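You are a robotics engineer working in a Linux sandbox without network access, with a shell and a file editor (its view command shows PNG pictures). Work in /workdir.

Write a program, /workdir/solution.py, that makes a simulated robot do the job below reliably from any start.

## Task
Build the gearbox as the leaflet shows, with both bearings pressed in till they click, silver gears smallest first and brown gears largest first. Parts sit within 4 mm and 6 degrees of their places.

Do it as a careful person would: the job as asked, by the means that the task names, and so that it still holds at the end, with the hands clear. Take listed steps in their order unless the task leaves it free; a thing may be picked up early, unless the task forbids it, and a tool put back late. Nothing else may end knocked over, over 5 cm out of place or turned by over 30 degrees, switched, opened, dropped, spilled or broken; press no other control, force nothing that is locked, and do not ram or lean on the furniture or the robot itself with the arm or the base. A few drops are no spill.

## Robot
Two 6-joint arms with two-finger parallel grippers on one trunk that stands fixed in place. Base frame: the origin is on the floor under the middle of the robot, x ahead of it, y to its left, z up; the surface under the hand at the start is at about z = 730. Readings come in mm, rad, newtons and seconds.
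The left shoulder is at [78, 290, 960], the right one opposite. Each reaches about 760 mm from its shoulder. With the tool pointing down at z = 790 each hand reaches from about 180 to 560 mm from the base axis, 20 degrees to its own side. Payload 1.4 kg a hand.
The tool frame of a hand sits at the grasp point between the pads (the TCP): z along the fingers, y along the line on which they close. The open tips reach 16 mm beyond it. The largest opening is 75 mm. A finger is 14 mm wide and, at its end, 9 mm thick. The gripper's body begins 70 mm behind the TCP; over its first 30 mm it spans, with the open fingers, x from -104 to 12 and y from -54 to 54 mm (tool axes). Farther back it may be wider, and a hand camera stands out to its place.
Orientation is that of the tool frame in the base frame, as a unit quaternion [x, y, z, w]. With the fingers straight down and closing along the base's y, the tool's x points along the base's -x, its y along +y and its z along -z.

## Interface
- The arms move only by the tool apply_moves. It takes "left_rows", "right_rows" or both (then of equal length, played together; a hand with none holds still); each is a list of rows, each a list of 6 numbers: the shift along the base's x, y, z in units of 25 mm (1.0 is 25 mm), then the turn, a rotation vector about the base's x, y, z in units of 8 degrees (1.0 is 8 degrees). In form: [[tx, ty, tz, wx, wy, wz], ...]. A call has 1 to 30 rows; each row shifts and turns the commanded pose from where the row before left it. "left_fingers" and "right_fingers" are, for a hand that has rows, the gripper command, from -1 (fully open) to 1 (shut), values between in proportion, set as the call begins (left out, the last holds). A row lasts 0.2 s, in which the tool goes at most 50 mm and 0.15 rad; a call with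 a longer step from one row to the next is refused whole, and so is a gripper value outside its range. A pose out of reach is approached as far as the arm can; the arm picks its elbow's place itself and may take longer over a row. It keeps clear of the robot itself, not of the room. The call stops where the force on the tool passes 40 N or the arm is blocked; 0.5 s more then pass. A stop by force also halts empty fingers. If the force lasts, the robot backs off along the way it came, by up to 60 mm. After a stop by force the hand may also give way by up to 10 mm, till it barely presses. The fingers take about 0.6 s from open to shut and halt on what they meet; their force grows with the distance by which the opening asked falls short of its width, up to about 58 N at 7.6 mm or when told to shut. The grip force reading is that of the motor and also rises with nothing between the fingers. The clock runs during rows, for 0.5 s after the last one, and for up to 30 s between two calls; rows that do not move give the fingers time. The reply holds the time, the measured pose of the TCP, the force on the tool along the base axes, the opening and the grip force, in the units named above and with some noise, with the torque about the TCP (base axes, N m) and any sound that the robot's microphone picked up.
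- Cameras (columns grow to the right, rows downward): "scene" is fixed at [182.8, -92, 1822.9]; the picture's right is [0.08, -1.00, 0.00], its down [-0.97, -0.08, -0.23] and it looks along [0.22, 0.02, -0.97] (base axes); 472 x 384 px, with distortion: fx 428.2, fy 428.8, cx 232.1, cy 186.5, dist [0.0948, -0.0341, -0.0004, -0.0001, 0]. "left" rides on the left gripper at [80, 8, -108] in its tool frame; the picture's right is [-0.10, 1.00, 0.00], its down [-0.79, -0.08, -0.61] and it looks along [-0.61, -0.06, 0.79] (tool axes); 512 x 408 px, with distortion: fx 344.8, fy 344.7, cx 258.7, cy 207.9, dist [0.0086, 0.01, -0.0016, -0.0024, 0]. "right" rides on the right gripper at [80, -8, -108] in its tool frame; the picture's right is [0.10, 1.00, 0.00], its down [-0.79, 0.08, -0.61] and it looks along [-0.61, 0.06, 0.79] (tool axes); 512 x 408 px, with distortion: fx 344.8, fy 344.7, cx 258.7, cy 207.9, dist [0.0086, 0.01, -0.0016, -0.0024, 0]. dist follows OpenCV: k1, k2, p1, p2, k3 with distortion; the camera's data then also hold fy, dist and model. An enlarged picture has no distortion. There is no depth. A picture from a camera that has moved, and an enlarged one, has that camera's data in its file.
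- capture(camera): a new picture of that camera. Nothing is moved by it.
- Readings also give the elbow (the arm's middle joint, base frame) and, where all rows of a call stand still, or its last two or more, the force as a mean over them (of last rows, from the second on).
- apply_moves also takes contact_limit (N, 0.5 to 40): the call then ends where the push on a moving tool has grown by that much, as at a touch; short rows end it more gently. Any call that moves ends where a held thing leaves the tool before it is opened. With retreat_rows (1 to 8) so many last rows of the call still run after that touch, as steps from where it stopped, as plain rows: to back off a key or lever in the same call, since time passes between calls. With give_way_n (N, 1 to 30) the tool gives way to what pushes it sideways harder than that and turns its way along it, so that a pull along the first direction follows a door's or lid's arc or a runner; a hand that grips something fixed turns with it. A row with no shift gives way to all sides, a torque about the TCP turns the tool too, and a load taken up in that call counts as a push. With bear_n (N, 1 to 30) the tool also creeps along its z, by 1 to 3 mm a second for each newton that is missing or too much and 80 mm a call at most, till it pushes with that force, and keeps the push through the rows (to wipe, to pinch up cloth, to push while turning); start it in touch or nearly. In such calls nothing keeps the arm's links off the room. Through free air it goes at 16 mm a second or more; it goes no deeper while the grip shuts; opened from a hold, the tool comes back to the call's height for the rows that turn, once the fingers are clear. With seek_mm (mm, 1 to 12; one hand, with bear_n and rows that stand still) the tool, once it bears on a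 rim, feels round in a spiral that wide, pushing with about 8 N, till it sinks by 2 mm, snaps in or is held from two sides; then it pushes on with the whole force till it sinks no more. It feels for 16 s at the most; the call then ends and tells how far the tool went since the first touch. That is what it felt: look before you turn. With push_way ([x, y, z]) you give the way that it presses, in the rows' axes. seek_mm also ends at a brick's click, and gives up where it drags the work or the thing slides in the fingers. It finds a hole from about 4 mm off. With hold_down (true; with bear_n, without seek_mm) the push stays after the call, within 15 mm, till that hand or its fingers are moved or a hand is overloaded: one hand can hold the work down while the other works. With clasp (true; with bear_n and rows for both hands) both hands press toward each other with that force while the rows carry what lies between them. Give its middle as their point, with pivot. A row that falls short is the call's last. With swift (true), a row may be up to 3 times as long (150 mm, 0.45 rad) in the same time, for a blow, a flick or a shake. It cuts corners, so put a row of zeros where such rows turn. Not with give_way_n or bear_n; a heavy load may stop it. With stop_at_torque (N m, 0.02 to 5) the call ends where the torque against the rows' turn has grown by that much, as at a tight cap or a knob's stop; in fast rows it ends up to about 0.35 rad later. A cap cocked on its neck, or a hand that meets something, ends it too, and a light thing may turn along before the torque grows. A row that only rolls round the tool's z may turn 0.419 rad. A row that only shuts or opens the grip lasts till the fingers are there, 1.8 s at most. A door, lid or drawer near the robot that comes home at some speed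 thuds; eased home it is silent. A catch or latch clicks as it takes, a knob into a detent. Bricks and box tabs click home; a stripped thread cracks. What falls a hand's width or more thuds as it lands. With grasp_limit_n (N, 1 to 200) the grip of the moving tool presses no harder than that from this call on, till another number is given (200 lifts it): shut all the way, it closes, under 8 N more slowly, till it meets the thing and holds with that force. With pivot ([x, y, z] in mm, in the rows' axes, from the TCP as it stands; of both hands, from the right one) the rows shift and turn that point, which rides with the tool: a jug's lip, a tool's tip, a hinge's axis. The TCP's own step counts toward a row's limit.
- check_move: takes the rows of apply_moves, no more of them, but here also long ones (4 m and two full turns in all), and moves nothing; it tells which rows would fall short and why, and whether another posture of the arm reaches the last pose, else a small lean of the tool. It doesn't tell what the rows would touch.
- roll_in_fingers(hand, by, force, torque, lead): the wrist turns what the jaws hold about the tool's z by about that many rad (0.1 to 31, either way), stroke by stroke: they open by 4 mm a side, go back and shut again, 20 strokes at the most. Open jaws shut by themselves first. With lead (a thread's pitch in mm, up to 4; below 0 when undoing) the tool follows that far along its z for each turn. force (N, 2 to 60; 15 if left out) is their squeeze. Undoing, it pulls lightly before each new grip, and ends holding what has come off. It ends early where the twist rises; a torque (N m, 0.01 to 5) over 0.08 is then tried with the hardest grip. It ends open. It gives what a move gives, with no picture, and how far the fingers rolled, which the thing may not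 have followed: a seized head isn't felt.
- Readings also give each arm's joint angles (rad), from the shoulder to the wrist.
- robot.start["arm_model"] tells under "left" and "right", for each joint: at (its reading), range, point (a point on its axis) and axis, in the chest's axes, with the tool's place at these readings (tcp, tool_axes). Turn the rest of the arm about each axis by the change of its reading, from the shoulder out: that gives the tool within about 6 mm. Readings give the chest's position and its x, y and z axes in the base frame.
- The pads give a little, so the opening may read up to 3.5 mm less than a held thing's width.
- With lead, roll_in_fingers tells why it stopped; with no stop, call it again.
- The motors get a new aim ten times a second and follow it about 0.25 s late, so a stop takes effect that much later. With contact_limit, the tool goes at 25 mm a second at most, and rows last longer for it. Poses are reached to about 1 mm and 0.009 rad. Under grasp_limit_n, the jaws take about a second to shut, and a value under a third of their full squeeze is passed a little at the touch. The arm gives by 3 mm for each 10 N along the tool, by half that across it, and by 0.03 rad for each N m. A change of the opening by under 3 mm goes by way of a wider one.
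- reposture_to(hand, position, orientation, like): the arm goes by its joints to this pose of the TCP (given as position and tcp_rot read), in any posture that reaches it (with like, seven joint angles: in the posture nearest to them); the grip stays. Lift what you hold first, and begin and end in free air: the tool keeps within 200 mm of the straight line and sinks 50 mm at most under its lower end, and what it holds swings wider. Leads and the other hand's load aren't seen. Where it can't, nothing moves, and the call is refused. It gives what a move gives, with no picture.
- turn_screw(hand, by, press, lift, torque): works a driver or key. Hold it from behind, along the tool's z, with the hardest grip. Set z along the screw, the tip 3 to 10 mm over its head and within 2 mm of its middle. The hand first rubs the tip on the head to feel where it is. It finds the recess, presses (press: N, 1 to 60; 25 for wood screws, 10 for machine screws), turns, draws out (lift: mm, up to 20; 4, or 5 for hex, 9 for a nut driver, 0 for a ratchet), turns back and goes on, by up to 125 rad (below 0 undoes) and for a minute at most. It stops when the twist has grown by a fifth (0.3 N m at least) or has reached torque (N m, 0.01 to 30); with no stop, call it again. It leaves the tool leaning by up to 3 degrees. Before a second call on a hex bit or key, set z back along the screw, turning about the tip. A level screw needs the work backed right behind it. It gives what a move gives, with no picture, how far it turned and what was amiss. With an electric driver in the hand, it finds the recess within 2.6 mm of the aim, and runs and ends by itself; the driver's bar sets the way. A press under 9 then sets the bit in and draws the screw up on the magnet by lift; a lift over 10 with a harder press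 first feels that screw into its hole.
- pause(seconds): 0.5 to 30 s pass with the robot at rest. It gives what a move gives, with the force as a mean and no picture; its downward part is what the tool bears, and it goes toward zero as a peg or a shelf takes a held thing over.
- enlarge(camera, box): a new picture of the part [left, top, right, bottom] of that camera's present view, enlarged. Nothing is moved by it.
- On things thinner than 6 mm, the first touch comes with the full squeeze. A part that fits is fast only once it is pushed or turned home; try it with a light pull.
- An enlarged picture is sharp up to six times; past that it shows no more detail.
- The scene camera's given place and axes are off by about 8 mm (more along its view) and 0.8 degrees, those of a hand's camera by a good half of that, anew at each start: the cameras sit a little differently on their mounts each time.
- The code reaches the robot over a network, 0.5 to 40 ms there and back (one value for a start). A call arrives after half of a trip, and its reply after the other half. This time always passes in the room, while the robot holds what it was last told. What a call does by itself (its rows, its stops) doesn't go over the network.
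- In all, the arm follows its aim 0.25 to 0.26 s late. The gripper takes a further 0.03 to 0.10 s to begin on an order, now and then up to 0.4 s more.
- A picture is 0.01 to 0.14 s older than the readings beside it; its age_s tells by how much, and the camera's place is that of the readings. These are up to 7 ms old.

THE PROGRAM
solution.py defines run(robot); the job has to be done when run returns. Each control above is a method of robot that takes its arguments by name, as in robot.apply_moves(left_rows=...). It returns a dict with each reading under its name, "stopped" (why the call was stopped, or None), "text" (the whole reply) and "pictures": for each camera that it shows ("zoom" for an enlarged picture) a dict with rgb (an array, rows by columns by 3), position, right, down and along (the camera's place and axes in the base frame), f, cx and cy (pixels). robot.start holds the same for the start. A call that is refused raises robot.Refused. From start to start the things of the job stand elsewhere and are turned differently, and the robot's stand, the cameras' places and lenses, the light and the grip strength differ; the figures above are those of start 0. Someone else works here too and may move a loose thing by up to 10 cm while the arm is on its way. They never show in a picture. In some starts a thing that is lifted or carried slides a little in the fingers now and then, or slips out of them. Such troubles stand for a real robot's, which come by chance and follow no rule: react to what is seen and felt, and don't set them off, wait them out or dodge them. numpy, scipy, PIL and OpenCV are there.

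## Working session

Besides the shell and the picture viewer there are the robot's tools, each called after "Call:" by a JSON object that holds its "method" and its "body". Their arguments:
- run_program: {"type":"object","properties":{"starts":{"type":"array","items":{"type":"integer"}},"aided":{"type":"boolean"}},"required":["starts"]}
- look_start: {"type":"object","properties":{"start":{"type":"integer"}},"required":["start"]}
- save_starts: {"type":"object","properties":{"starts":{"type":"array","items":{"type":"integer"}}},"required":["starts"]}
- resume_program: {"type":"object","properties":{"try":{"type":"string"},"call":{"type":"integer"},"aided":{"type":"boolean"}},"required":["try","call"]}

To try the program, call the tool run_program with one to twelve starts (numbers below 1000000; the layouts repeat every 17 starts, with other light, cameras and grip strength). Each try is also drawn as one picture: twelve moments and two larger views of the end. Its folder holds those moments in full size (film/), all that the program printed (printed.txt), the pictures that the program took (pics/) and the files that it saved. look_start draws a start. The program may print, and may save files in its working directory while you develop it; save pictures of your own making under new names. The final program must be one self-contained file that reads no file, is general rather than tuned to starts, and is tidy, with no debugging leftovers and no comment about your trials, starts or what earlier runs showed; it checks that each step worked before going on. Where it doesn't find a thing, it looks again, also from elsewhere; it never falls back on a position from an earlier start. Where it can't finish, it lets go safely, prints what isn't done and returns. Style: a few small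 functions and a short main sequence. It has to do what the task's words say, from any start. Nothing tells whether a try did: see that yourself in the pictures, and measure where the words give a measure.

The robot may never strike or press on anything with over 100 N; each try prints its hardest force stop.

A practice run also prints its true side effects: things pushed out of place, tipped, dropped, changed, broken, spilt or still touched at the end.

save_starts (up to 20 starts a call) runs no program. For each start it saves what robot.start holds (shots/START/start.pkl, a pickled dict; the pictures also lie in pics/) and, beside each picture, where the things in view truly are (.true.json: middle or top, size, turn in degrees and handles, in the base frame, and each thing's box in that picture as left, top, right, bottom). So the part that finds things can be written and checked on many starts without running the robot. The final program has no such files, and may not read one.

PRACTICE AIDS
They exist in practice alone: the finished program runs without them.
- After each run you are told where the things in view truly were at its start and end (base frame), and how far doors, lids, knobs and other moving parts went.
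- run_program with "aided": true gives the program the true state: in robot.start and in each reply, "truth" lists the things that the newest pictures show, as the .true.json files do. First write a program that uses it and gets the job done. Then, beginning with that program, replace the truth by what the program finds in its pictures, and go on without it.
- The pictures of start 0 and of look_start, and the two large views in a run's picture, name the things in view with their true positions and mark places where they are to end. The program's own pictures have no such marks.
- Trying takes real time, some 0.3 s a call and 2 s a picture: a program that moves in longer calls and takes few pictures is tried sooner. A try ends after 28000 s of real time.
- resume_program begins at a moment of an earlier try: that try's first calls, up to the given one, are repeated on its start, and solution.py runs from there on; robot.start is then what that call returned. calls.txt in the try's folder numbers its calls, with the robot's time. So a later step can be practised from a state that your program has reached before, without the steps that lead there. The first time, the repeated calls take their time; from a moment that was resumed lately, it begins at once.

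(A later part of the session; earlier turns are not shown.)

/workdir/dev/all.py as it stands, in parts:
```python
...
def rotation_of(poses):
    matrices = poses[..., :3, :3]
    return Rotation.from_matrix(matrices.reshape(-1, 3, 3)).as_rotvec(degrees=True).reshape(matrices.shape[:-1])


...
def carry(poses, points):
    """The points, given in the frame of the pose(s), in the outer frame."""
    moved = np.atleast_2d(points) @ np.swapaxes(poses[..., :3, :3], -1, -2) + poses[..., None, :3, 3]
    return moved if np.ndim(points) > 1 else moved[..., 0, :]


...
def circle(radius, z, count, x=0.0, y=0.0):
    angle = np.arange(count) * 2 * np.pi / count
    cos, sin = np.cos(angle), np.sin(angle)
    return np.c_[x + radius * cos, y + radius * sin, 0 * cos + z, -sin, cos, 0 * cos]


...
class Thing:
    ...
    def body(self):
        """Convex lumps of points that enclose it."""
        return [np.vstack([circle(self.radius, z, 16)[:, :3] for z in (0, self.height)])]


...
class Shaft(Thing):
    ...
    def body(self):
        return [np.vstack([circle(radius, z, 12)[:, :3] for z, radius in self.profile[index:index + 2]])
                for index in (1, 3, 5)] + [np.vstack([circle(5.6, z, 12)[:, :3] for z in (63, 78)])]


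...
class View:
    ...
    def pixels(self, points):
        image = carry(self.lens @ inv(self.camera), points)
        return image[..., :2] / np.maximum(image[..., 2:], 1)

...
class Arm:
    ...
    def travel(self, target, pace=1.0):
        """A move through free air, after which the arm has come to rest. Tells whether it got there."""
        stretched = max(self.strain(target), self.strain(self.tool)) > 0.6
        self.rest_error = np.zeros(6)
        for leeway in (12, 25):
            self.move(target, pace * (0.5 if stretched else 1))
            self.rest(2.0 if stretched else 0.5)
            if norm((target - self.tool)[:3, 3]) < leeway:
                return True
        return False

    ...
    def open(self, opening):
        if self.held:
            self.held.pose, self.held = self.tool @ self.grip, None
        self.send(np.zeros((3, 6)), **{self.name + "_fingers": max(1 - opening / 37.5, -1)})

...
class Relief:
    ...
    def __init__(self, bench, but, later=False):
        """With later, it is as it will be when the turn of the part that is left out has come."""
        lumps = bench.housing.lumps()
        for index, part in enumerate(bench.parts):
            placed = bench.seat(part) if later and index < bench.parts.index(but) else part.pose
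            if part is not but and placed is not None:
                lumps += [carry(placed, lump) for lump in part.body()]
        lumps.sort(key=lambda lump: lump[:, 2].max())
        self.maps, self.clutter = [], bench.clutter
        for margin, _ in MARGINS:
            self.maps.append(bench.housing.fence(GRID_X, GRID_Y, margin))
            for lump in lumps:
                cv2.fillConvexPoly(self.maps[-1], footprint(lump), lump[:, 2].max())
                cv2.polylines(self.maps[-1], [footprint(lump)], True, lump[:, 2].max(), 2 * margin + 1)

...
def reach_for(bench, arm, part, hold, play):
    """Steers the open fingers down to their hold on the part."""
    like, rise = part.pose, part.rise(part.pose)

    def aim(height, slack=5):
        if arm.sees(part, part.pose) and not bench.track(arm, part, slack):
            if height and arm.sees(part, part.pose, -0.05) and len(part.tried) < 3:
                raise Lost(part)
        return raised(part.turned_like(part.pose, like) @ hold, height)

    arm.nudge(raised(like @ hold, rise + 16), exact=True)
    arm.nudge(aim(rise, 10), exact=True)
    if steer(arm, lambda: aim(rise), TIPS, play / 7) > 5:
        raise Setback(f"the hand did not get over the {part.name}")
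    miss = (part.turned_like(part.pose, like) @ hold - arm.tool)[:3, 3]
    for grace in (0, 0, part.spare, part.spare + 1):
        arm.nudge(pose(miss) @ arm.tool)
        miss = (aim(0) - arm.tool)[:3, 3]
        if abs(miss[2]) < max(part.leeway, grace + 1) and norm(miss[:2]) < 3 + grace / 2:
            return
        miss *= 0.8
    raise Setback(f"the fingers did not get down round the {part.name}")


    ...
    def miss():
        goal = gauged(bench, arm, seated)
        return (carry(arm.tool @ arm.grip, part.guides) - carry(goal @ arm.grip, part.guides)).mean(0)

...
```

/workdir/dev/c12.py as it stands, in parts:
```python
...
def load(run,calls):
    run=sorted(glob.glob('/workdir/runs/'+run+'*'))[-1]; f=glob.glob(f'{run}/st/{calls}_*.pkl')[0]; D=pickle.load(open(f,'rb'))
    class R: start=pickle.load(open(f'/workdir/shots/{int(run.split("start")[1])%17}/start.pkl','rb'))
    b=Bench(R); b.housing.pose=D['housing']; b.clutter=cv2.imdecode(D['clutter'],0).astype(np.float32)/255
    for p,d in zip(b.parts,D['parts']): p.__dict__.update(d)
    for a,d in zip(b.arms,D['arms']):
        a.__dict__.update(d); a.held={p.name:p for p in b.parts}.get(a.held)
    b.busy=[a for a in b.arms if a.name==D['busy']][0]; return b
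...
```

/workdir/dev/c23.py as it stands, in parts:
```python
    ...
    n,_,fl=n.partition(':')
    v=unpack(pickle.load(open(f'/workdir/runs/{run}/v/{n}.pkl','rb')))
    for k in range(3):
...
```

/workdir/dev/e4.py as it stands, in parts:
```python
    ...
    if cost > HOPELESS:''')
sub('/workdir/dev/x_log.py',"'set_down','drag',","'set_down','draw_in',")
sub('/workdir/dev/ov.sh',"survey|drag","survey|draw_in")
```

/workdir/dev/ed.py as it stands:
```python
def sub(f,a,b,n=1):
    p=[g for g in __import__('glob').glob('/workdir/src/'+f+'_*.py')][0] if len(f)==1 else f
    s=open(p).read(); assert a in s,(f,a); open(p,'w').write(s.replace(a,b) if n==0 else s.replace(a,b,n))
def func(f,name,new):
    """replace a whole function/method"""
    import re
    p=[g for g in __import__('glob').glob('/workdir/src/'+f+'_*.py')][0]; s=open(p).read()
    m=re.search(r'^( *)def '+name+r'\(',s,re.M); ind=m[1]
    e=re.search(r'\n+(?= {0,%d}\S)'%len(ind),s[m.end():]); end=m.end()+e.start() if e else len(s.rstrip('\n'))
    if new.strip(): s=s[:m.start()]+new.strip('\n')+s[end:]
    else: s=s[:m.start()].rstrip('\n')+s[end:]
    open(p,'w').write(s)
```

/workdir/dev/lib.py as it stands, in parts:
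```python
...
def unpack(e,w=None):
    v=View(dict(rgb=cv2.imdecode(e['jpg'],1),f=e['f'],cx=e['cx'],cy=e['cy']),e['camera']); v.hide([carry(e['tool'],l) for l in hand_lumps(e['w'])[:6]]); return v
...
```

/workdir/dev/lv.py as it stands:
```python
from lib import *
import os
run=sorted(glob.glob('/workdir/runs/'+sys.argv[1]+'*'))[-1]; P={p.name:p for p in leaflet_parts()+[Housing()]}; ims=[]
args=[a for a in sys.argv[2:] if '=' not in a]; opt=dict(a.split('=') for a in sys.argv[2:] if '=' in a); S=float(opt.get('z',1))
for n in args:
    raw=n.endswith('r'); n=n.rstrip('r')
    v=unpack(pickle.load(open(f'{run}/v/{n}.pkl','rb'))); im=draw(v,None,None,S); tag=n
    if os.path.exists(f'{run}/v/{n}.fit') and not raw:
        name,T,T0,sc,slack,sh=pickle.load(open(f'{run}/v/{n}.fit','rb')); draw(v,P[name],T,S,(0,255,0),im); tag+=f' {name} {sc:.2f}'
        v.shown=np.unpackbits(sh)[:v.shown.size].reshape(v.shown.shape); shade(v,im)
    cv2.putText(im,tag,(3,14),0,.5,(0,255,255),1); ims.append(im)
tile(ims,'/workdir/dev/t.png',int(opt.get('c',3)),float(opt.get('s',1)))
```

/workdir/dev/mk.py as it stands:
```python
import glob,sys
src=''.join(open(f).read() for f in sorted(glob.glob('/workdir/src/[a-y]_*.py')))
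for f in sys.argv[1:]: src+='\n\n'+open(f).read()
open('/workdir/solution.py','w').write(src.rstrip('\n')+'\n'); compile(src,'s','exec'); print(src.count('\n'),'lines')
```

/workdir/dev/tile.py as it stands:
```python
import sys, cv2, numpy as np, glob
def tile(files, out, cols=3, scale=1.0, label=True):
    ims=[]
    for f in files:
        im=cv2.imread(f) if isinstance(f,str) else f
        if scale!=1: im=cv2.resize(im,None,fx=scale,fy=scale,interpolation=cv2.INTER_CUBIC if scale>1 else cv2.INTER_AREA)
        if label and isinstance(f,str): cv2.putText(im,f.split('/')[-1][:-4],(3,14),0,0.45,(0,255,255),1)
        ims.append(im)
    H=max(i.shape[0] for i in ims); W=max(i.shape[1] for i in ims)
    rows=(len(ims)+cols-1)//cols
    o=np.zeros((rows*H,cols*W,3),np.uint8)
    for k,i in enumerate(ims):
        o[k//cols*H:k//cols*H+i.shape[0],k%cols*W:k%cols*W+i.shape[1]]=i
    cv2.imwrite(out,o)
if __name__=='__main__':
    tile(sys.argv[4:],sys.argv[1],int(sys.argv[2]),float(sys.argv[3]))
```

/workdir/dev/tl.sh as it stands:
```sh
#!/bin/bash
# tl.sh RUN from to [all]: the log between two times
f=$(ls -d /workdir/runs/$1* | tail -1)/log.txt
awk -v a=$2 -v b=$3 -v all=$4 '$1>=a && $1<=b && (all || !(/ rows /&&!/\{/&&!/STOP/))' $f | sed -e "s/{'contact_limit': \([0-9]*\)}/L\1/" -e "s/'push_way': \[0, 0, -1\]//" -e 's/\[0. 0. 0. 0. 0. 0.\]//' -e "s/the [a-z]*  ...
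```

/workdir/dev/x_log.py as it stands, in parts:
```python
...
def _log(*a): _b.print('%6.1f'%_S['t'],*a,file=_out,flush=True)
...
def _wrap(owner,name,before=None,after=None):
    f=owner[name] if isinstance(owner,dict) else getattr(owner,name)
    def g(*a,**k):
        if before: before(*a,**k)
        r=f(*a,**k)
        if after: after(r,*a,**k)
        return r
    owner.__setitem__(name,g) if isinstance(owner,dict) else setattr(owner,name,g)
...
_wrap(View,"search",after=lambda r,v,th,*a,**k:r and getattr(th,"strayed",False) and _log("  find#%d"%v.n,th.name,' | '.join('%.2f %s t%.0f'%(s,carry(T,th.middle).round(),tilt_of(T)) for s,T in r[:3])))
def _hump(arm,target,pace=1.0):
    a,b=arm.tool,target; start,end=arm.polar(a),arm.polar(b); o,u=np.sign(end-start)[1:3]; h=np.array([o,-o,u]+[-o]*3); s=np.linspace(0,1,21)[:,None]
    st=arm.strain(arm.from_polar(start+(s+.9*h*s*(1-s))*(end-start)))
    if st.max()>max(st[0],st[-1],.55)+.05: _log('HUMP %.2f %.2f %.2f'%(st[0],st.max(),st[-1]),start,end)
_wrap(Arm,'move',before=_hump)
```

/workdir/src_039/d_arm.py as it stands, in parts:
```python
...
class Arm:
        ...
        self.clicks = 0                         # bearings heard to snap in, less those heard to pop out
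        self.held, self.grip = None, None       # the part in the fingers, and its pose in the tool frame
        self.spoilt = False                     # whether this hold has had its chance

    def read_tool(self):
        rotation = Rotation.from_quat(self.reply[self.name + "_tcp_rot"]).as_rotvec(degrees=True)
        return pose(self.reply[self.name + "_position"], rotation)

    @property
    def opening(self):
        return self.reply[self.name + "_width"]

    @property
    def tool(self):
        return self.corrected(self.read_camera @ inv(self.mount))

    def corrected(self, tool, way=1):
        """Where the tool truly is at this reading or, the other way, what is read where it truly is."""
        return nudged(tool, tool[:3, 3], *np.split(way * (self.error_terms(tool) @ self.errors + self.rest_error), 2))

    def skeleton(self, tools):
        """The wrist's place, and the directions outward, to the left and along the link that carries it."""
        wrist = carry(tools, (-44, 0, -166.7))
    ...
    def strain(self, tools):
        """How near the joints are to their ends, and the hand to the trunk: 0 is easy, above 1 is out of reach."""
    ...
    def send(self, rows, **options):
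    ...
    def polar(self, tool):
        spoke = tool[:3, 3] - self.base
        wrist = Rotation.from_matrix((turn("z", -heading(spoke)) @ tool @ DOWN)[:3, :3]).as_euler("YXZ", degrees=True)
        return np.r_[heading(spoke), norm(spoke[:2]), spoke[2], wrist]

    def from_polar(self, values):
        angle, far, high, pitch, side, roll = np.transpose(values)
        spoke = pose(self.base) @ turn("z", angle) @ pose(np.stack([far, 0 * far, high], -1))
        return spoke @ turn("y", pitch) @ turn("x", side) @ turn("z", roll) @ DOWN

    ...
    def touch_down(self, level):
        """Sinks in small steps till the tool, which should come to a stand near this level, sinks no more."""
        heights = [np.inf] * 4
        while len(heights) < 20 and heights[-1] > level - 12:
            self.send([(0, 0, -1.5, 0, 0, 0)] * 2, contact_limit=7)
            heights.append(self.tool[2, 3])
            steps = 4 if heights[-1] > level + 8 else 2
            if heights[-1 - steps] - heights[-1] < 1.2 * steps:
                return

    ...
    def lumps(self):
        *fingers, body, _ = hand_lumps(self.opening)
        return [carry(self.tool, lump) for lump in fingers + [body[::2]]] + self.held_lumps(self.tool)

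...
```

```bash
cd /workdir/dev; grep -n "47 N" ../runs/039_start63/log.txt | head -1 | cut -c1-220; n=$(grep -n "47 N" ../runs/039_start63/log.txt | head -1 | cut -d: -f1); sed -n "$((n-8)),$((n))p" ../runs/039_start63/log.txt | cut -c1-170; ./tl.sh 039_start69 413 420;  ./tl.sh 039_start69 484 494; ./tl.sh 039_start69 524 534; grep -h HUMP ../runs/039*/log.txt ../runs/040*/log.txt | awk '{print $3,$4,$5}' | sort -k2 -n | tail -12 | tr '\n' ';'; grep -c HUMP ../runs/039*/log.txt | tr '\n' ' '
```

```text
374: 653.9   l rows 2 [ 0.  0. -3.  0.  0.  0.] {'contact_limit': 7} -> [471.4 324.7 776.9] F [-3.9  0.6  8.8] w 15.1 s0.01 STOP the force on the tool passed its stops so far: 1, the hardest at 47 N
 646.1   l rows 2 [ 0.  0. -3.  0.  0.  0.] {'contact_limit': 7} -> [471.4 323.1 793.8] F [-1.   0.   1.8] w 15.1 s0.00 
 647.0   l rows 2 [ 0.  0. -3.  0.  0.  0.] {'contact_limit': 7} -> [471.8 323.5 791.2] F [-0.7  0.7  1.8] w 15.1 s0.00 
 648.0   l rows 2 [ 0.  0. -3.  0.  0.  0.] {'contact_limit': 7} -> [470.3 321.8 787.4] F [-1.8  0.2  1.4] w 15.1 s0.00 
 648.9   l rows 2 [ 0.  0. -3.  0.  0.  0.] {'contact_limit': 7} -> [472.7 323.5 785.8] F [-1.2  0.3  1.9] w 15.1 s0.00 
 649.8   l rows 2 [ 0.  0. -3.  0.  0.  0.] {'contact_limit': 7} -> [470.9 322.1 782. ] F [-0.1  0.   0.8] w 15.1 s0.00 
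 650.8   l rows 2 [ 0.  0. -3.  0.  0.  0.] {'contact_limit': 7} -> [471.2 322.5 778.7] F [-1.2  1.   1.4] w 15.1 s0.00 
 651.7   l rows 2 [ 0.  0. -3.  0.  0.  0.] {'contact_limit': 7} -> [472.5 322.2 776.2] F [-0.8  0.4  0.6] w 15.1 s0.00 
 653.0   l rows 2 [ 0.  0. -3.  0.  0.  0.] {'contact_limit': 7} -> [472.4 322.4 775.8] F [-5.   0.1 20. ] w 15.1 s0.00 STOP the force on the tool changed by
 653.9   l rows 2 [ 0.  0. -3.  0.  0.  0.] {'contact_limit': 7} -> [471.4 324.7 776.9] F [-3.9  0.6  8.8] w 15.1 s0.01 STOP the force on the tool passed its stops so far
 413.4 == make_fast silver shaft calls 245
 413.4 == inspect silver shaft calls 245
 413.4 see#99 housing 0.73 c1.0 [365.1 -111.8 750. ] d [2.7 -0.4 -0. ] tilt 0.5
 413.4 see#100 silver shaft 0.64 c1.0 [362.9 -89.2 782.8] d [0.4 0.4 0.8] tilt 0.5
 413.4 MISFIT silver shaft True [0.5 0.6 0.8] 0.5
 413.4 == pick brown shaft calls 247
 413.4 plan brown shaft cost 1.7 left slant 20 off 0 pitch 20 head -95 skew 0 play 14 at [285.9 53.5 774.9]
 419.4 see#101 housing 0.64 c1.0 [361.8 -109.7 749.8] d [-0.7 1.8 -0.2] tilt 0.3
 419.4 see#102 brown shaft 0.20 c0.0 [289.6 56.2 744. ] d [3.7 2.7 -31. ] tilt 10.2
 419.4 PRINT Trying again: the brown shaft is not where it should be.
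 419.4 == survey
 485.6 l rows 7 [-5.5 -1.7 -19.3 0.4 0.2 0.3] L14 -> [334.2 22.1 775.4] F [-1.2 0.5 1.8] w 33.8 s0.00 
 485.6 see#116 brown shaft 0.67 c1.0 [333.6 21.7 741.9] d [0.5 0.5 -0.1] tilt 94.3
 487.6 l rows 6 [1.6 1.9 -2.2 0.5 -0.1 0.4] L14 -> [337.4 26. 773.8] F [0.4 0.3 1.4] w 33.8 s0.00 
 487.6 see#117 brown shaft 0.66 c1.0 [333.7 22.7 741.1] d [0.1 1. -0.9] tilt 94.3
 487.6 steer off 1.23
 489.6 l rows 5 [-0.8 -1. -22.1 0. 0. 0. ] L14 -> [335. 24.6 758.8] F [-2.1 1.7 1.4] w 33.8 s0.00 STOP force
 489.6 see#118 brown shaft 0.68 c1.0 [332.5 22.8 740.8] d [-1.1 0.1 -0.2] tilt 94.7
 491.0 l rows 2 [0.1 -0.1 -6.1 -0. 0. -0. ] L14 -> [335.4 24.4 759. ] F [-2.3 1.2 2.1] w 33.8 s0.00 STOP force
 491.0 see#119 brown shaft 0.68 c1.0 [332.7 23. 740.6] d [0.2 0.1 -0.2] tilt 94.2
 492.4 l rows 2 [-0.5 0.2 -6.1 0. 0. 0. ] L14 -> [335.5 24.9 758.6] F [-1.8 0.5 6.3] w 34.1 s0.00 STOP force
 492.4 see#120 brown shaft 0.68 c1.0 [332.9 23.3 740.5] d [0.2 0.3 -0.1] tilt 94.4
 493.5 l rows 2 [-0.4 0.1 -5.9 0. -0. 0. ] L14 -> [334.1 24.6 757.2] F [0.2 2.5 17. ] w 34.1 s0.00 
 493.5 see#121 brown shaft 0.67 c1.0 [332.2 21.6 739.8] d [-0.7 -1.7 -0.7] tilt 94.4
 493.5 PRINT Trying again: the fingers did not get down round the brown shaft.
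 524.6 l rows 7 [-8.3 -0.2 -17.5 0.2 1.9 -0.6] L14 -> [342.7 26.8 777. ] F [-2.8 2.8 5.9] w 33.9 s0.50 
 524.6 see#126 brown shaft 0.67 c1.0 [330.8 23.1 742.7] d [-0.6 -0.4 1.8] tilt 96.5
 524.6 steer off 1.32
 526.3 l rows 6 [0.2 1.3 -23.7 0. 0. -0. ] L14 -> [343.3 24.9 778.1] F [6. -1. 5.] w 33.9 s0.58 STOP force
 526.3 see#127 brown shaft 0.66 c1.0 [329.3 22.2 742.7] d [-1.5 -0.9 0. ] tilt 96.5
 527.9 l rows 5 [-0. 1.4 -19.7 0. -0. -0. ] L14 -> [343.2 24. 778.4] F [7.5 -0.9 3. ] w 33.9 s0.57 STOP force
 527.9 see#128 brown shaft 0.68 c1.0 [330.7 23.2 742.5] d [1.4 1. -0.2] tilt 96.0
 529.8 l rows 5 [0.1 2.3 -20. 0. -0. -0. ] L14 -> [343.8 22.7 779.3] F [-4.7 2.2 0.3] w 34.0 s0.61 STOP force
 529.8 see#129 brown shaft 0.67 c1.0 [332.7 22.9 741.6] d [2. -0.3 -0.8] tilt 96.5
 533.5 l rows 5 [0.8 3.8 -18.4 0. 0. 0. ] L14 -> [344.8 23.5 768. ] F [-3.4 0.3 9.8] w 33.7 s0.55 
 533.5 see#130 brown shaft 0.67 c1.0 [332.3 25.3 740.4] d [-0.4 2.4 -1.2] tilt 95.1
 533.5 PRINT Trying again: the fingers did not get down round the brown shaft.
0.50 0.60 0.23;0.29 0.61 0.45;0.37 0.63 0.00;0.44 0.64 0.00;0.58 0.65 0.07;0.32 0.69 0.60;0.60 0.71 0.48;0.72 0.79 0.66;0.63 0.82 0.00;0.68 0.85 0.52;0.43 0.88 0.00;0.33 1.01 0.85;../runs/039_start53/log.txt:0 ../runs/039_start54/log.txt:2 ../runs/039_start56/log.txt:3 ../runs/039_start57/log.txt:1 ../runs/039_start60/log.txt:0 ../runs/039_start62/log.txt:0 ../runs/039_start63/log.txt:0 ../runs/039_start65/log.txt:0 ../runs/039_start66/log.txt:0 ../runs/039_start67/log.txt:1 ../runs/039_start69/log.txt:1 ../runs/039_start72/log.txt:2 
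```

```bash
cd /workdir/dev; python3 lv.py 039_start69 102 105 114 118 127 130; grep -E "see#1(0[3-9]|1[0-5])" ../runs/039_start69/log.txt | cut -c1-130
```

```text
 423.2   see#104 brown shaft 0.54 c1.0 [314.1  29.5 752.8] d [ 0.9 -0.9 -4.5] tilt 138.2
 429.4   see#105 housing 0.78 c1.0 [ 359.8 -107.9  748.7] d [-2.6  3.5 -1.3] tilt 0.7
 429.4   see#106 brown shaft 0.51 c1.0 [316.1  26.7 760.7] d [ 2.  -2.8  8. ] tilt 146.6
 443.5   see#108 brown shaft 0.45 c0.0 [318.6  22.  741.2] d [  2.5  -4.8 -19.6] tilt 142.7
 452.6   see#110 brown shaft 0.73 c1.0 [336.7  24.9 740.7] d [0. 0. 0.] tilt 94.3
 468.9   see#112 housing 0.76 c1.0 [ 359.6 -110.8  748.1] d [-2.8  0.7 -1.9] tilt 0.9
 468.9   see#113 brown shaft 0.74 c1.0 [337.1  22.1 743.2] d [0.2 1.  2.2] tilt 94.3
 483.3   see#115 brown shaft 0.65 c1.0 [333.   21.2 742. ] d [-4.1 -0.9 -1.2] tilt 94.4Traceback (most recent call last):
  File "/workdir/dev/lv.py", line 9, in <module>
    name,T,T0,sc,slack,sh=pickle.load(open(f'{run}/v/{n}.fit','rb')); draw(v,P[name],T,S,(0,255,0),im); tag+=f' {name} {sc:.2f}'
                                                                      ~~~~^^^^^^^^^^^^^^^^^^^^^^^^^^^^
  File "/workdir/dev/lib.py", line 14, in draw
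    T=thing.facing(T,view.eye); c=view.cosines(thing,T[None]); E=np.vstack([e[thing.visible(g,c)[0]>0] for g,e in enumerate(thing.outline)])
                                                                                                                            ^^^^^^^^^^^^^
AttributeError: 'Housing' object has no attribute 'outline'
```

View /workdir/dev/t.png

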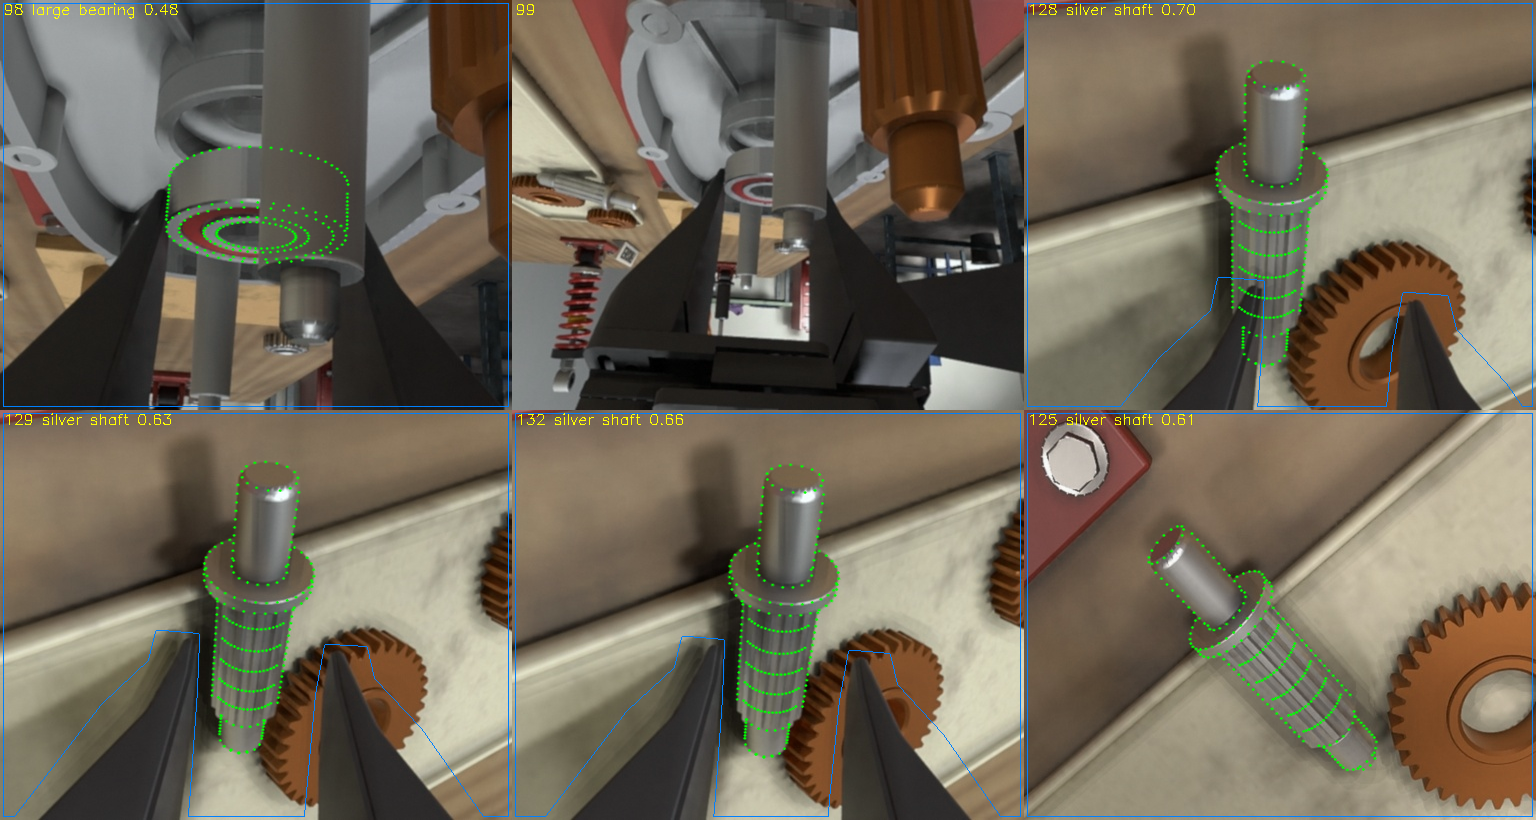

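```bash
cd /workdir/dev; python3 lv.py 039_start69 102 104 114r 118 127 130
```

```text
(no output)
```

View /workdir/dev/t.png

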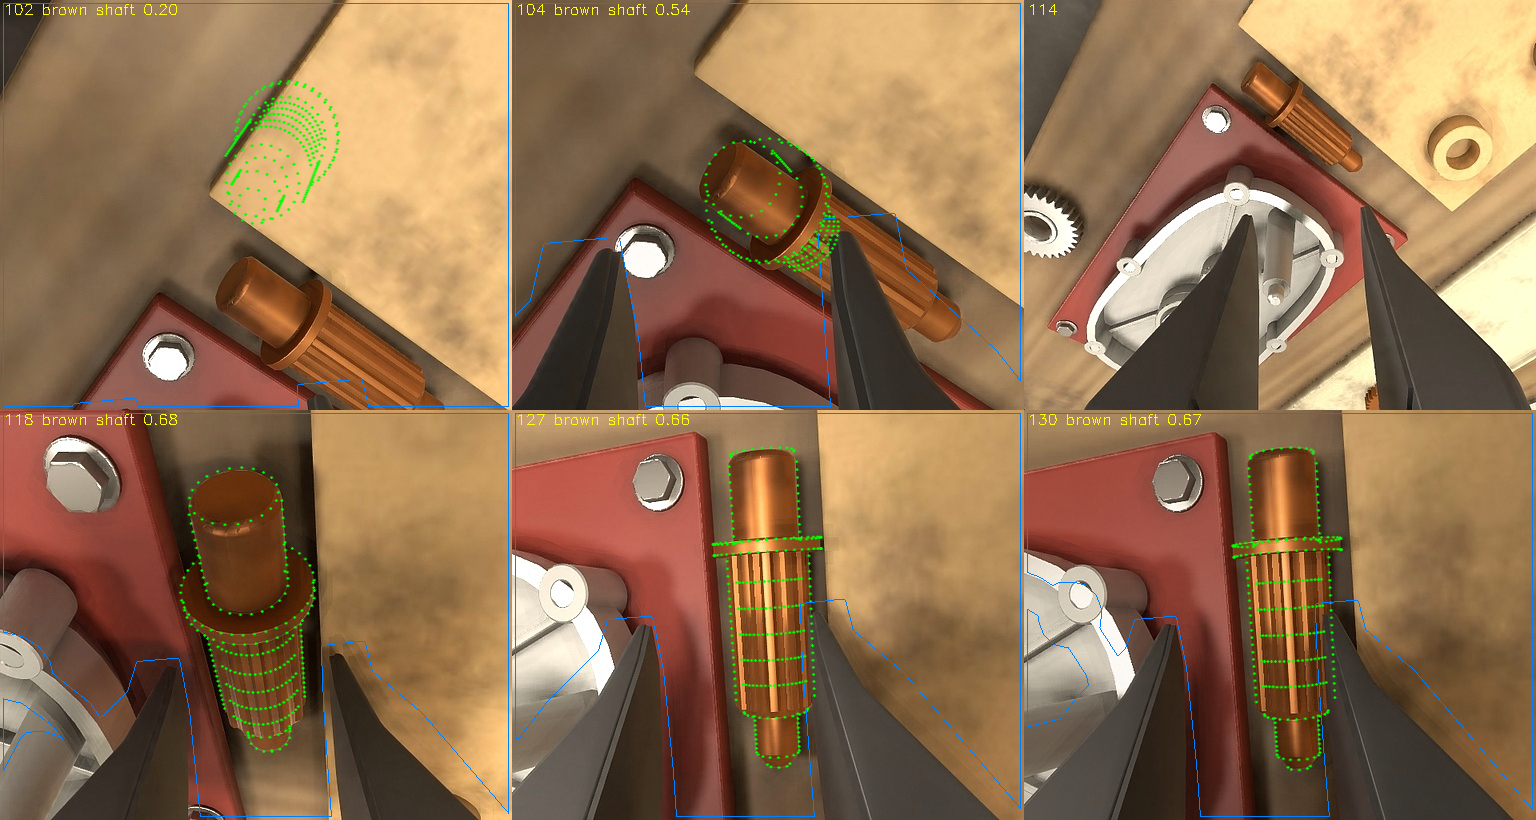

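```bash
cd /workdir/dev; cat > c43.py <<'E'
from lib import *
# crops of all views that hold a point: c43 RUN x y z from to
run=sys.argv[1]; P=np.array(list(map(float,sys.argv[2:5]))); a,b=map(int,sys.argv[5:7]); ims=[]
for n in range(a,b):
    try: e=pickle.load(open(f'/workdir/runs/{run}/v/{n}.pkl','rb'))
    except: continue
    v=unpack(e); u=v.pixels(P[None])[0]; d=carry(inv(v.camera),P)[2]
    if d<40 or not(10<u[0]<502 and 10<u[1]<398): continue
    r=int(60*v.f/d); im=cv2.getRectSubPix(v.rgb[:,:,::-1].copy(),(2*r,2*r),tuple(map(float,u))); im=cv2.resize(im,(180,180)); cv2.putText(im,str(n),(2,14),0,.5,(0,255,255)); ims.append(im)
ims=ims[-24:]; ims+=[0*ims[0]]*(-len(ims)%8); cv2.imwrite('t.png',np.vstack([np.hstack(ims[i:i+8]) for i in range(0,len(ims),8)]))
E
python3 c43.py 039_start69 290 48 770 40 104; grep -E "==|plan" ../runs/039_start69/log.txt | awk '$1>130 && $1<415' | grep -v "deliver\|make_fast" | cut -c1-140
```

```text
 132.4  plan brown shaft cost 2.5 left slant 20 off 0 pitch 21 head 41 skew 0 play 14 at [284.5  51.4 781.9]
 132.4  plan large brown gear cost 9.6 right slant 0 off 0 pitch 0 head 67 skew 0 play 14 at [ 431.5 -295.8  735.3]
 132.4  plan medium brown gear cost 14.5 right slant 20 off 3 pitch 20 head 25 skew 0 play 14 at [ 556.4 -120.   741.9]
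 132.4  plan large silver gear cost 23.1 right slant 10 off 2 pitch 10 head 48 skew 0 play 14 at [ 249.7 -138.3  735.6]
 132.4 == pick small bearing calls 94
 132.4  plan small bearing cost 10.1 left slant 0 off 0 pitch 0 head 53 skew 0 play 14 at [453.2 109.3 728.6]
 149.2  plan small bearing cost 7.8 left slant 10 off 2 pitch 10 head -4 skew 0 play 14 at [451.5 108.1 733. ]
 178.1 == place left small bearing calls 117
 226.2 == inspect small bearing calls 141
 226.2 == press left small bearing calls 143
 244.1 == inspect small bearing calls 152
 244.1 == pick large bearing calls 154
 244.1  plan large bearing cost 10.9 right slant 0 off 0 pitch 0 head -41 skew 0 play 14 at [247.4 -29.7 739.6]
 261.5  plan large bearing cost 11.7 right slant 0 off 0 pitch 0 head 54 skew 0 play 14 at [247.9 -29.2 734.5]
 290.2 == place right large bearing calls 177
 332.3 == inspect large bearing calls 195
 332.3 == press right large bearing calls 197
 350.9 == inspect large bearing calls 208
 350.9 == pick silver shaft calls 210
 350.9  plan silver shaft cost 6.6 left slant 20 off 0 pitch 20 head -4 skew 0 play 14 at [560.8 236.4 766.8]
 362.5  plan silver shaft cost 7.2 left slant 30 off 0 pitch 30 head 4 skew 0 play 14 at [558.7 237.8 764.3]
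 386.9 == place left silver shaft calls 229
 413.4 == inspect silver shaft calls 245
 413.4 == pick brown shaft calls 247
 413.4  plan brown shaft cost 1.7 left slant 20 off 0 pitch 20 head -95 skew 0 play 14 at [285.9  53.5 774.9]
```

View /workdir/dev/t.png

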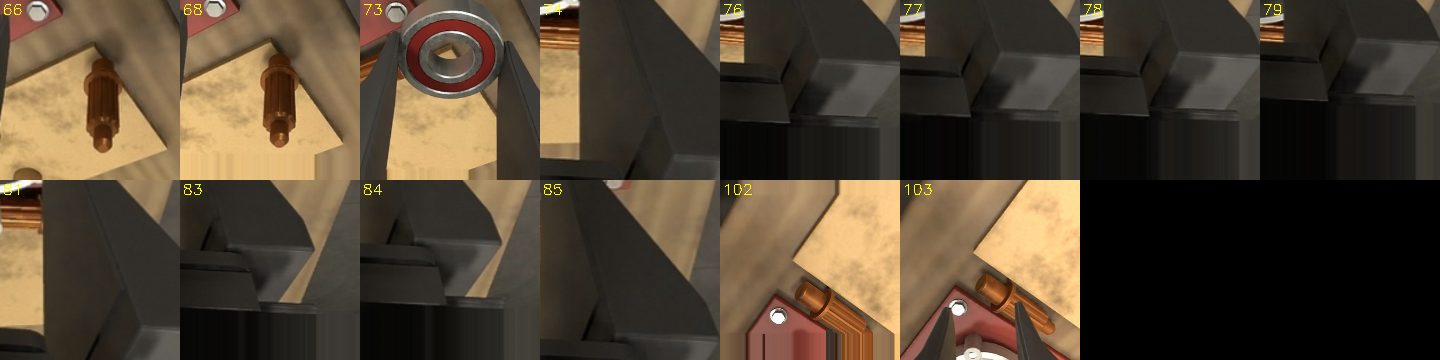

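```bash
cd /workdir/dev; ./tl.sh 039_start69 261 291 all | cut -c1-150; grep SOUND ../runs/039_start69/log.txt | head -5
```

```text
 261.5 r rows 7 [5.1 21.3 -21.8 0.1 0.1 2.1] -> [230.4 -30.9 866.4] F [-1.7 -2.4 0.7] w 75.0 s0.27 
 261.5 see#66 housing 0.75 c1.0 [361.4 -109.2 752.6] d [-1.1 2.3 2.6] tilt 0.4
 261.5 see#67 large bearing 0.97 c1.0 [247.9 -29.2 734.5] d [0.5 0.5 -5. ] tilt 0.1
 261.5 plan large bearing cost 11.7 right slant 0 off 0 pitch 0 head 54 skew 0 play 14 at [247.9 -29.2 734.5]
 269.9 r rows 1 [15.8 0.1 -7.6 0. -0.3 -0.6] -> [245.8 -31.4 858.7] F [-2. -2.4 0.1] w 75.0 s0.00 
 272.4 r rows 3 fingers -0.43 -> [246.5 -30.8 859.2] F [-1. -0.9 0.1] w 53.8 s0.00 
 277.0 r rows 20 [1.4 1.6 -78.7 -0.1 0. -0.2] L14 -> [247.7 -27.5 779.2] F [-2. -2. 0.3] w 53.8 s0.00 
 277.0 see#69 large bearing 0.79 c1.0 [249.5 -27.8 736.7] d [1.6 1.4 2.1] tilt 0.4
 279.8 r rows 6 [-1.8 -1.2 -11.2 0.2 -0.3 0.1] L14 -> [250.4 -29.2 766.2] F [-0.9 0.6 0.8] w 53.8 s0.00 
 279.8 see#70 large bearing 0.85 c1.0 [247.9 -29.1 739. ] d [-1.7 -1.3 2.4] tilt 0.6
 282.1 r rows 8 [-4.5 -0.2 2.9 -0.3 0. 0.4] L14 -> [245.2 -30.3 769.9] F [-0.4 -0.1 2.5] w 53.8 s0.04 
 282.1 see#71 large bearing 0.79 c1.0 [248.6 -28.5 738.9] d [0.7 0.6 -0.1] tilt 0.7
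 282.1 steer off 0.55
 283.6 r rows 4 [0.3 -0.4 -14.2 -0. -0. 0. ] L14 -> [245.1 -31.6 754.8] F [-0.5 -0.8 1.5] w 53.8 s0.03 
 283.6 see#72 large bearing 0.83 c1.0 [249.3 -28.7 738.4] d [0.6 -0.3 -0.5] tilt 0.3
 285.6 r rows 5 fingers 1 -> [245. -29.1 755.4] F [-2.4 -0.1 5.3] w 38.6 s0.04 
 289.5 r rows 17 [0.3 0.4 108.5 0. 0. -0. ] -> [246.5 -30.9 859.1] F [0.3 0.5 -1.5] w 38.6 s0.00 
 290.2 r rows 1 [0. 0. 4.8 0. -0. 0. ] -> [246.7 -28.8 863.2] F [0.5 -0.3 -2.2] w 38.6 s0.00 
 290.2 == deliver right large bearing calls 176
 290.2 see#73 large bearing 0.78 c1.0 [250.1 -25.7 845.5] d [-0.7 -0.5 -1.2] tilt 0.4
 290.2 hold large bearing [-1.1 0.2 17.2] slant 0.2 side -0.0 w 38.6
 290.2 == place right large bearing calls 177
 237.9 SOUND  snap clicks 1
 345.1 SOUND  snap clicks 1
1102.7 SOUND  pop clicks 0
1116.4 SOUND  snap clicks 1
```

```bash
cd /workdir/dev; cat > e1.py <<'E'
import sys; sys.path.insert(0,'/workdir/dev')
from ed import *
sub('f','''                lumps += [carry(placed, lump) for lump in part.body()]
''','''                lumps += [carry(placed, lump) for lump in part.body()]
                if isinstance(part, Shaft) and placed is part.pose and not part.fitted:     # it topples at a touch
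                    lumps.append(carry(placed, circle(8, part.height + 12, 8)[:, :3]))
''')
sub('d','''    @property
    def tool(self):''','''    @property
    def bears(self):
        """Whether the tool presses down harder than friction would explain."""
        return self.reply[self.name + "_force"][2] > 14

    @property
    def tool(self):''')
sub('d','if heights[-1 - steps] - heights[-1] < 1.2 * steps:','if heights[-1 - steps] - heights[-1] < 1.2 * steps or self.bears and steps == 2:')
sub('g','''            return
        miss *= 0.8
''','''            return
        if arm.bears and miss[2] < -part.spare - 3:
            break
        miss *= 0.8
''')
func('d','move','''    def arc(self, target, dip, count):
        """Poses on an arc round the arm's base to the target. It swings while it is drawn in, and rises early."""
        start, end = (self.polar(self.corrected(tool, -1)) for tool in (self.tool, target))
        outward, upward = np.sign(end - start)[1:3]
        bow = 0.9 * np.array([outward, -outward, upward] + [-outward] * 3) * (end - start) - (0, 4 * dip, 0, 0, 0, 0)
        share = (1 - np.cos(np.linspace(0, np.pi, count + 1)))[:, None] / 2
        return self.from_polar(start + share * (end - start) + share * (1 - share) * bow)

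    def move(self, target, pace=1.0):
        """Goes to the pose on the arc that strains the arm least."""
        dip = min((0, 20, 40), key=lambda dip: max(self.strain(self.arc(target, dip, 20)).max(), 0.6) + dip / 1000)
        for count in range(1, 200):
            path = self.arc(target, dip, count)
            rows = np.c_[np.diff(path[:, :3, 3], axis=0), rotation_of(path[1:] @ inv(path[:-1]))]
            if norm(rows[:, :3], axis=1).max() < 42 * pace and norm(rows[:, 3:], axis=1).max() < 8.3:
                break
        for first in range(0, count, 30):
            if self.send(rows[first:first + 30]):
                self.bumps += 1
                raise (Setback if self.bumps < 4 else GiveUp)(f"the {self.name} arm was stopped on its way")
''')
E
python3 e1.py; grep -n "def move" -B12 -A16 ../src/d_arm.py | head -50; grep -h "rows" ../runs/039*/log.txt | grep -v "bear_n" | sed -n 's/.* F \[ *\([-0-9.]*\) *\([-0-9.]*\) *\([-0-9.]*\) *\].* s\([0-9.]*\).*/\3 \4/p' | awk '{b=int(($1+100)/4)*4-100; c[b]++} END{for(k in c) print k, c[k]}' | sort -n | tr '\n' ';'
```

```text
139-        angle, far, high, pitch, side, roll = np.transpose(values)
140-        spoke = pose(self.base) @ turn("z", angle) @ pose(np.stack([far, 0 * far, high], -1))
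141-        return spoke @ turn("y", pitch) @ turn("x", side) @ turn("z", roll) @ DOWN
142-
143-    def arc(self, target, dip, count):
144-        """Poses on an arc round the arm's base to the target. It swings while it is drawn in, and rises early."""
145-        start, end = (self.polar(self.corrected(tool, -1)) for tool in (self.tool, target))
146-        outward, upward = np.sign(end - start)[1:3]
147-        bow = 0.9 * np.array([outward, -outward, upward] + [-outward] * 3) * (end - start) - (0, 4 * dip, 0, 0, 0, 0)
148-        share = (1 - np.cos(np.linspace(0, np.pi, count + 1)))[:, None] / 2
149-        return self.from_polar(start + share * (end - start) + share * (1 - share) * bow)
150-
151:    def move(self, target, pace=1.0):
152-        """Goes to the pose on the arc that strains the arm least."""
153-        dip = min((0, 20, 40), key=lambda dip: max(self.strain(self.arc(target, dip, 20)).max(), 0.6) + dip / 1000)
154-        for count in range(1, 200):
155-            path = self.arc(target, dip, count)
156-            rows = np.c_[np.diff(path[:, :3, 3], axis=0), rotation_of(path[1:] @ inv(path[:-1]))]
157-            if norm(rows[:, :3], axis=1).max() < 42 * pace and norm(rows[:, 3:], axis=1).max() < 8.3:
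158-                break
159-        for first in range(0, count, 30):
160-            if self.send(rows[first:first + 30]):
161-                self.bumps += 1
162-                raise (Setback if self.bumps < 4 else GiveUp)(f"the {self.name} arm was stopped on its way")
163-
164-    def travel(self, target, pace=1.0):
165-        """A move through free air, after which the arm has come to rest. Tells whether it got there."""
166-        stretched = max(self.strain(target), self.strain(self.tool)) > 0.6
167-        self.rest_error = np.zeros(6)
-8 5;-4 2136;0 2102;4 149;8 79;12 26;16 8;20 7;24 1;28 3;32 1;
```

```bash
cd /workdir/dev; cat > e1.py <<'E'
import sys; sys.path.insert(0,'/workdir/dev')
from ed import *
sub('d','''    def move(self, target, pace=1.0):
        """Goes to the pose on the arc that strains the arm least."""
        dip = min((0, 20, 40), key=lambda dip: max(self.strain(self.arc(target, dip, 20)).max(), 0.6) + dip / 1000)
''','''    def move(self, target, pace=1.0, dip=0):
''')
sub('d','''            self.move(target, pace * (0.5 if stretched else 1))
''','''            dip = min((0, 20, 40), key=lambda dip: max(self.strain(self.arc(target, dip, 20)).max(), 0.6) + dip / 500)
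            self.move(target, pace * (0.5 if stretched else 1), dip)
''')
sub('d','''It swings while it is drawn in, and rises early."""''','''It swings while it is drawn in, and rises early.
        Half way, it is drawn in farther by the dip."""''')
E
python3 e1.py; python3 - <<'E'
s=open('/workdir/dev/x_log.py').read()
i=s.index('def _hump'); j=s.index("_wrap(Arm,'move'")
s=s[:i]+'''def _hump(arm,target,pace=1.0,dip=0):
    st=arm.strain(arm.arc(target,dip,20))
    if dip or st.max()>max(st[0],st[-1],.55)+.05: _log('HUMP %.2f %.2f %.2f'%(st[0],st.max(),st[-1]),'dip',dip)
'''+s[j:]
open('/workdir/dev/x_log.py','w').write(s)
E
python3 c6.py 2>&1 | cut -c1-420; python3 mk.py x_log.py
```

```text
0 [375.  -5.] small bearing[633, 134, 734] t0 18/32 l s35 o2 p14 k0 st0.00
1 [ 375. -105.] large silver gear[263, -129, 736] t0 19/2 r s10 o2 p7 k0 st0.33
shut in large silver gear 33 right 14 [40.  2.] st0.83; 2 [325.  95.] 
3 [375.  -5.] 
shut in medium brown gear 53 right 12 [45.  5.] st0.87; 4 [325.  45.] 
5 [325. -55.] large bearing[226, 32, 736] t0 48/11 r s40 o2 p14 k0 st0.97; silver shaft[450, 55, 746] t101 24/19 l s-55 o0 p14 k0 st0.46; bridge[231, -162, 736] t0 37/43 r s-20 o46 p14 k0 st0.92
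6 [375.  -5.] 
7 [425. -55.] 
8 [425. -55.] medium silver gear[724, -264, 736] t0 23/517 r s51 o4 p14 k0 st0.22
9 [375. -55.] 
10 [ 325. -105.] brown shaft[441, -100, 746] t79 18/17 r s-55 o0 p14 k0 st0.00
11 [ 475. -105.] small bearing[548, -31, 742] t0 24/524 r s25 o3 p12 k8 st0.23; brown shaft[397, 229, 742] t94 35/509 l s65 o2 p12 k8 st0.29; large brown gear[666, -8, 740] t0 23/516 l s51 o4 p14 k0 st0.53; small brown gear[757, -365, 736] t0 37/517 r s51 o4 p14 k0 st0.99
12 [375.  -5.] silver shaft[313, 171, 748] t94 17/508 l s65 o2 p14 k0 st0.00; small silver gear[631, -44, 736] t0 15/12 r s40 o2 p14 k0 st0.18
13 [425. -55.] brown shaft[675, 78, 769] t0 18/507 l s50 o0 p14 k0 st0.00; medium silver gear[718, -234, 736] t0 21/515 r s48 o5 p14 k0 st0.35
shut in medium brown gear 29 right 14 [40.  2.] st0.95; 14 [325. -55.] bridge[285, -189, 736] t0 23/4 r s0 o0 p12 k0 st0.10
15 [375.  -5.] large bearing[615, 134, 743] t22 20/514 l s48 o5 p14 k0 st0.22
16 [ 325. -105.] large bearing[235, -28, 741] t14 51/26 r s-10 o2 p10 k8 st0.97; brown shaft[229, 81, 769] t0 14/5 r s40 o0 p14 k0 st0.67
1733 lines
```

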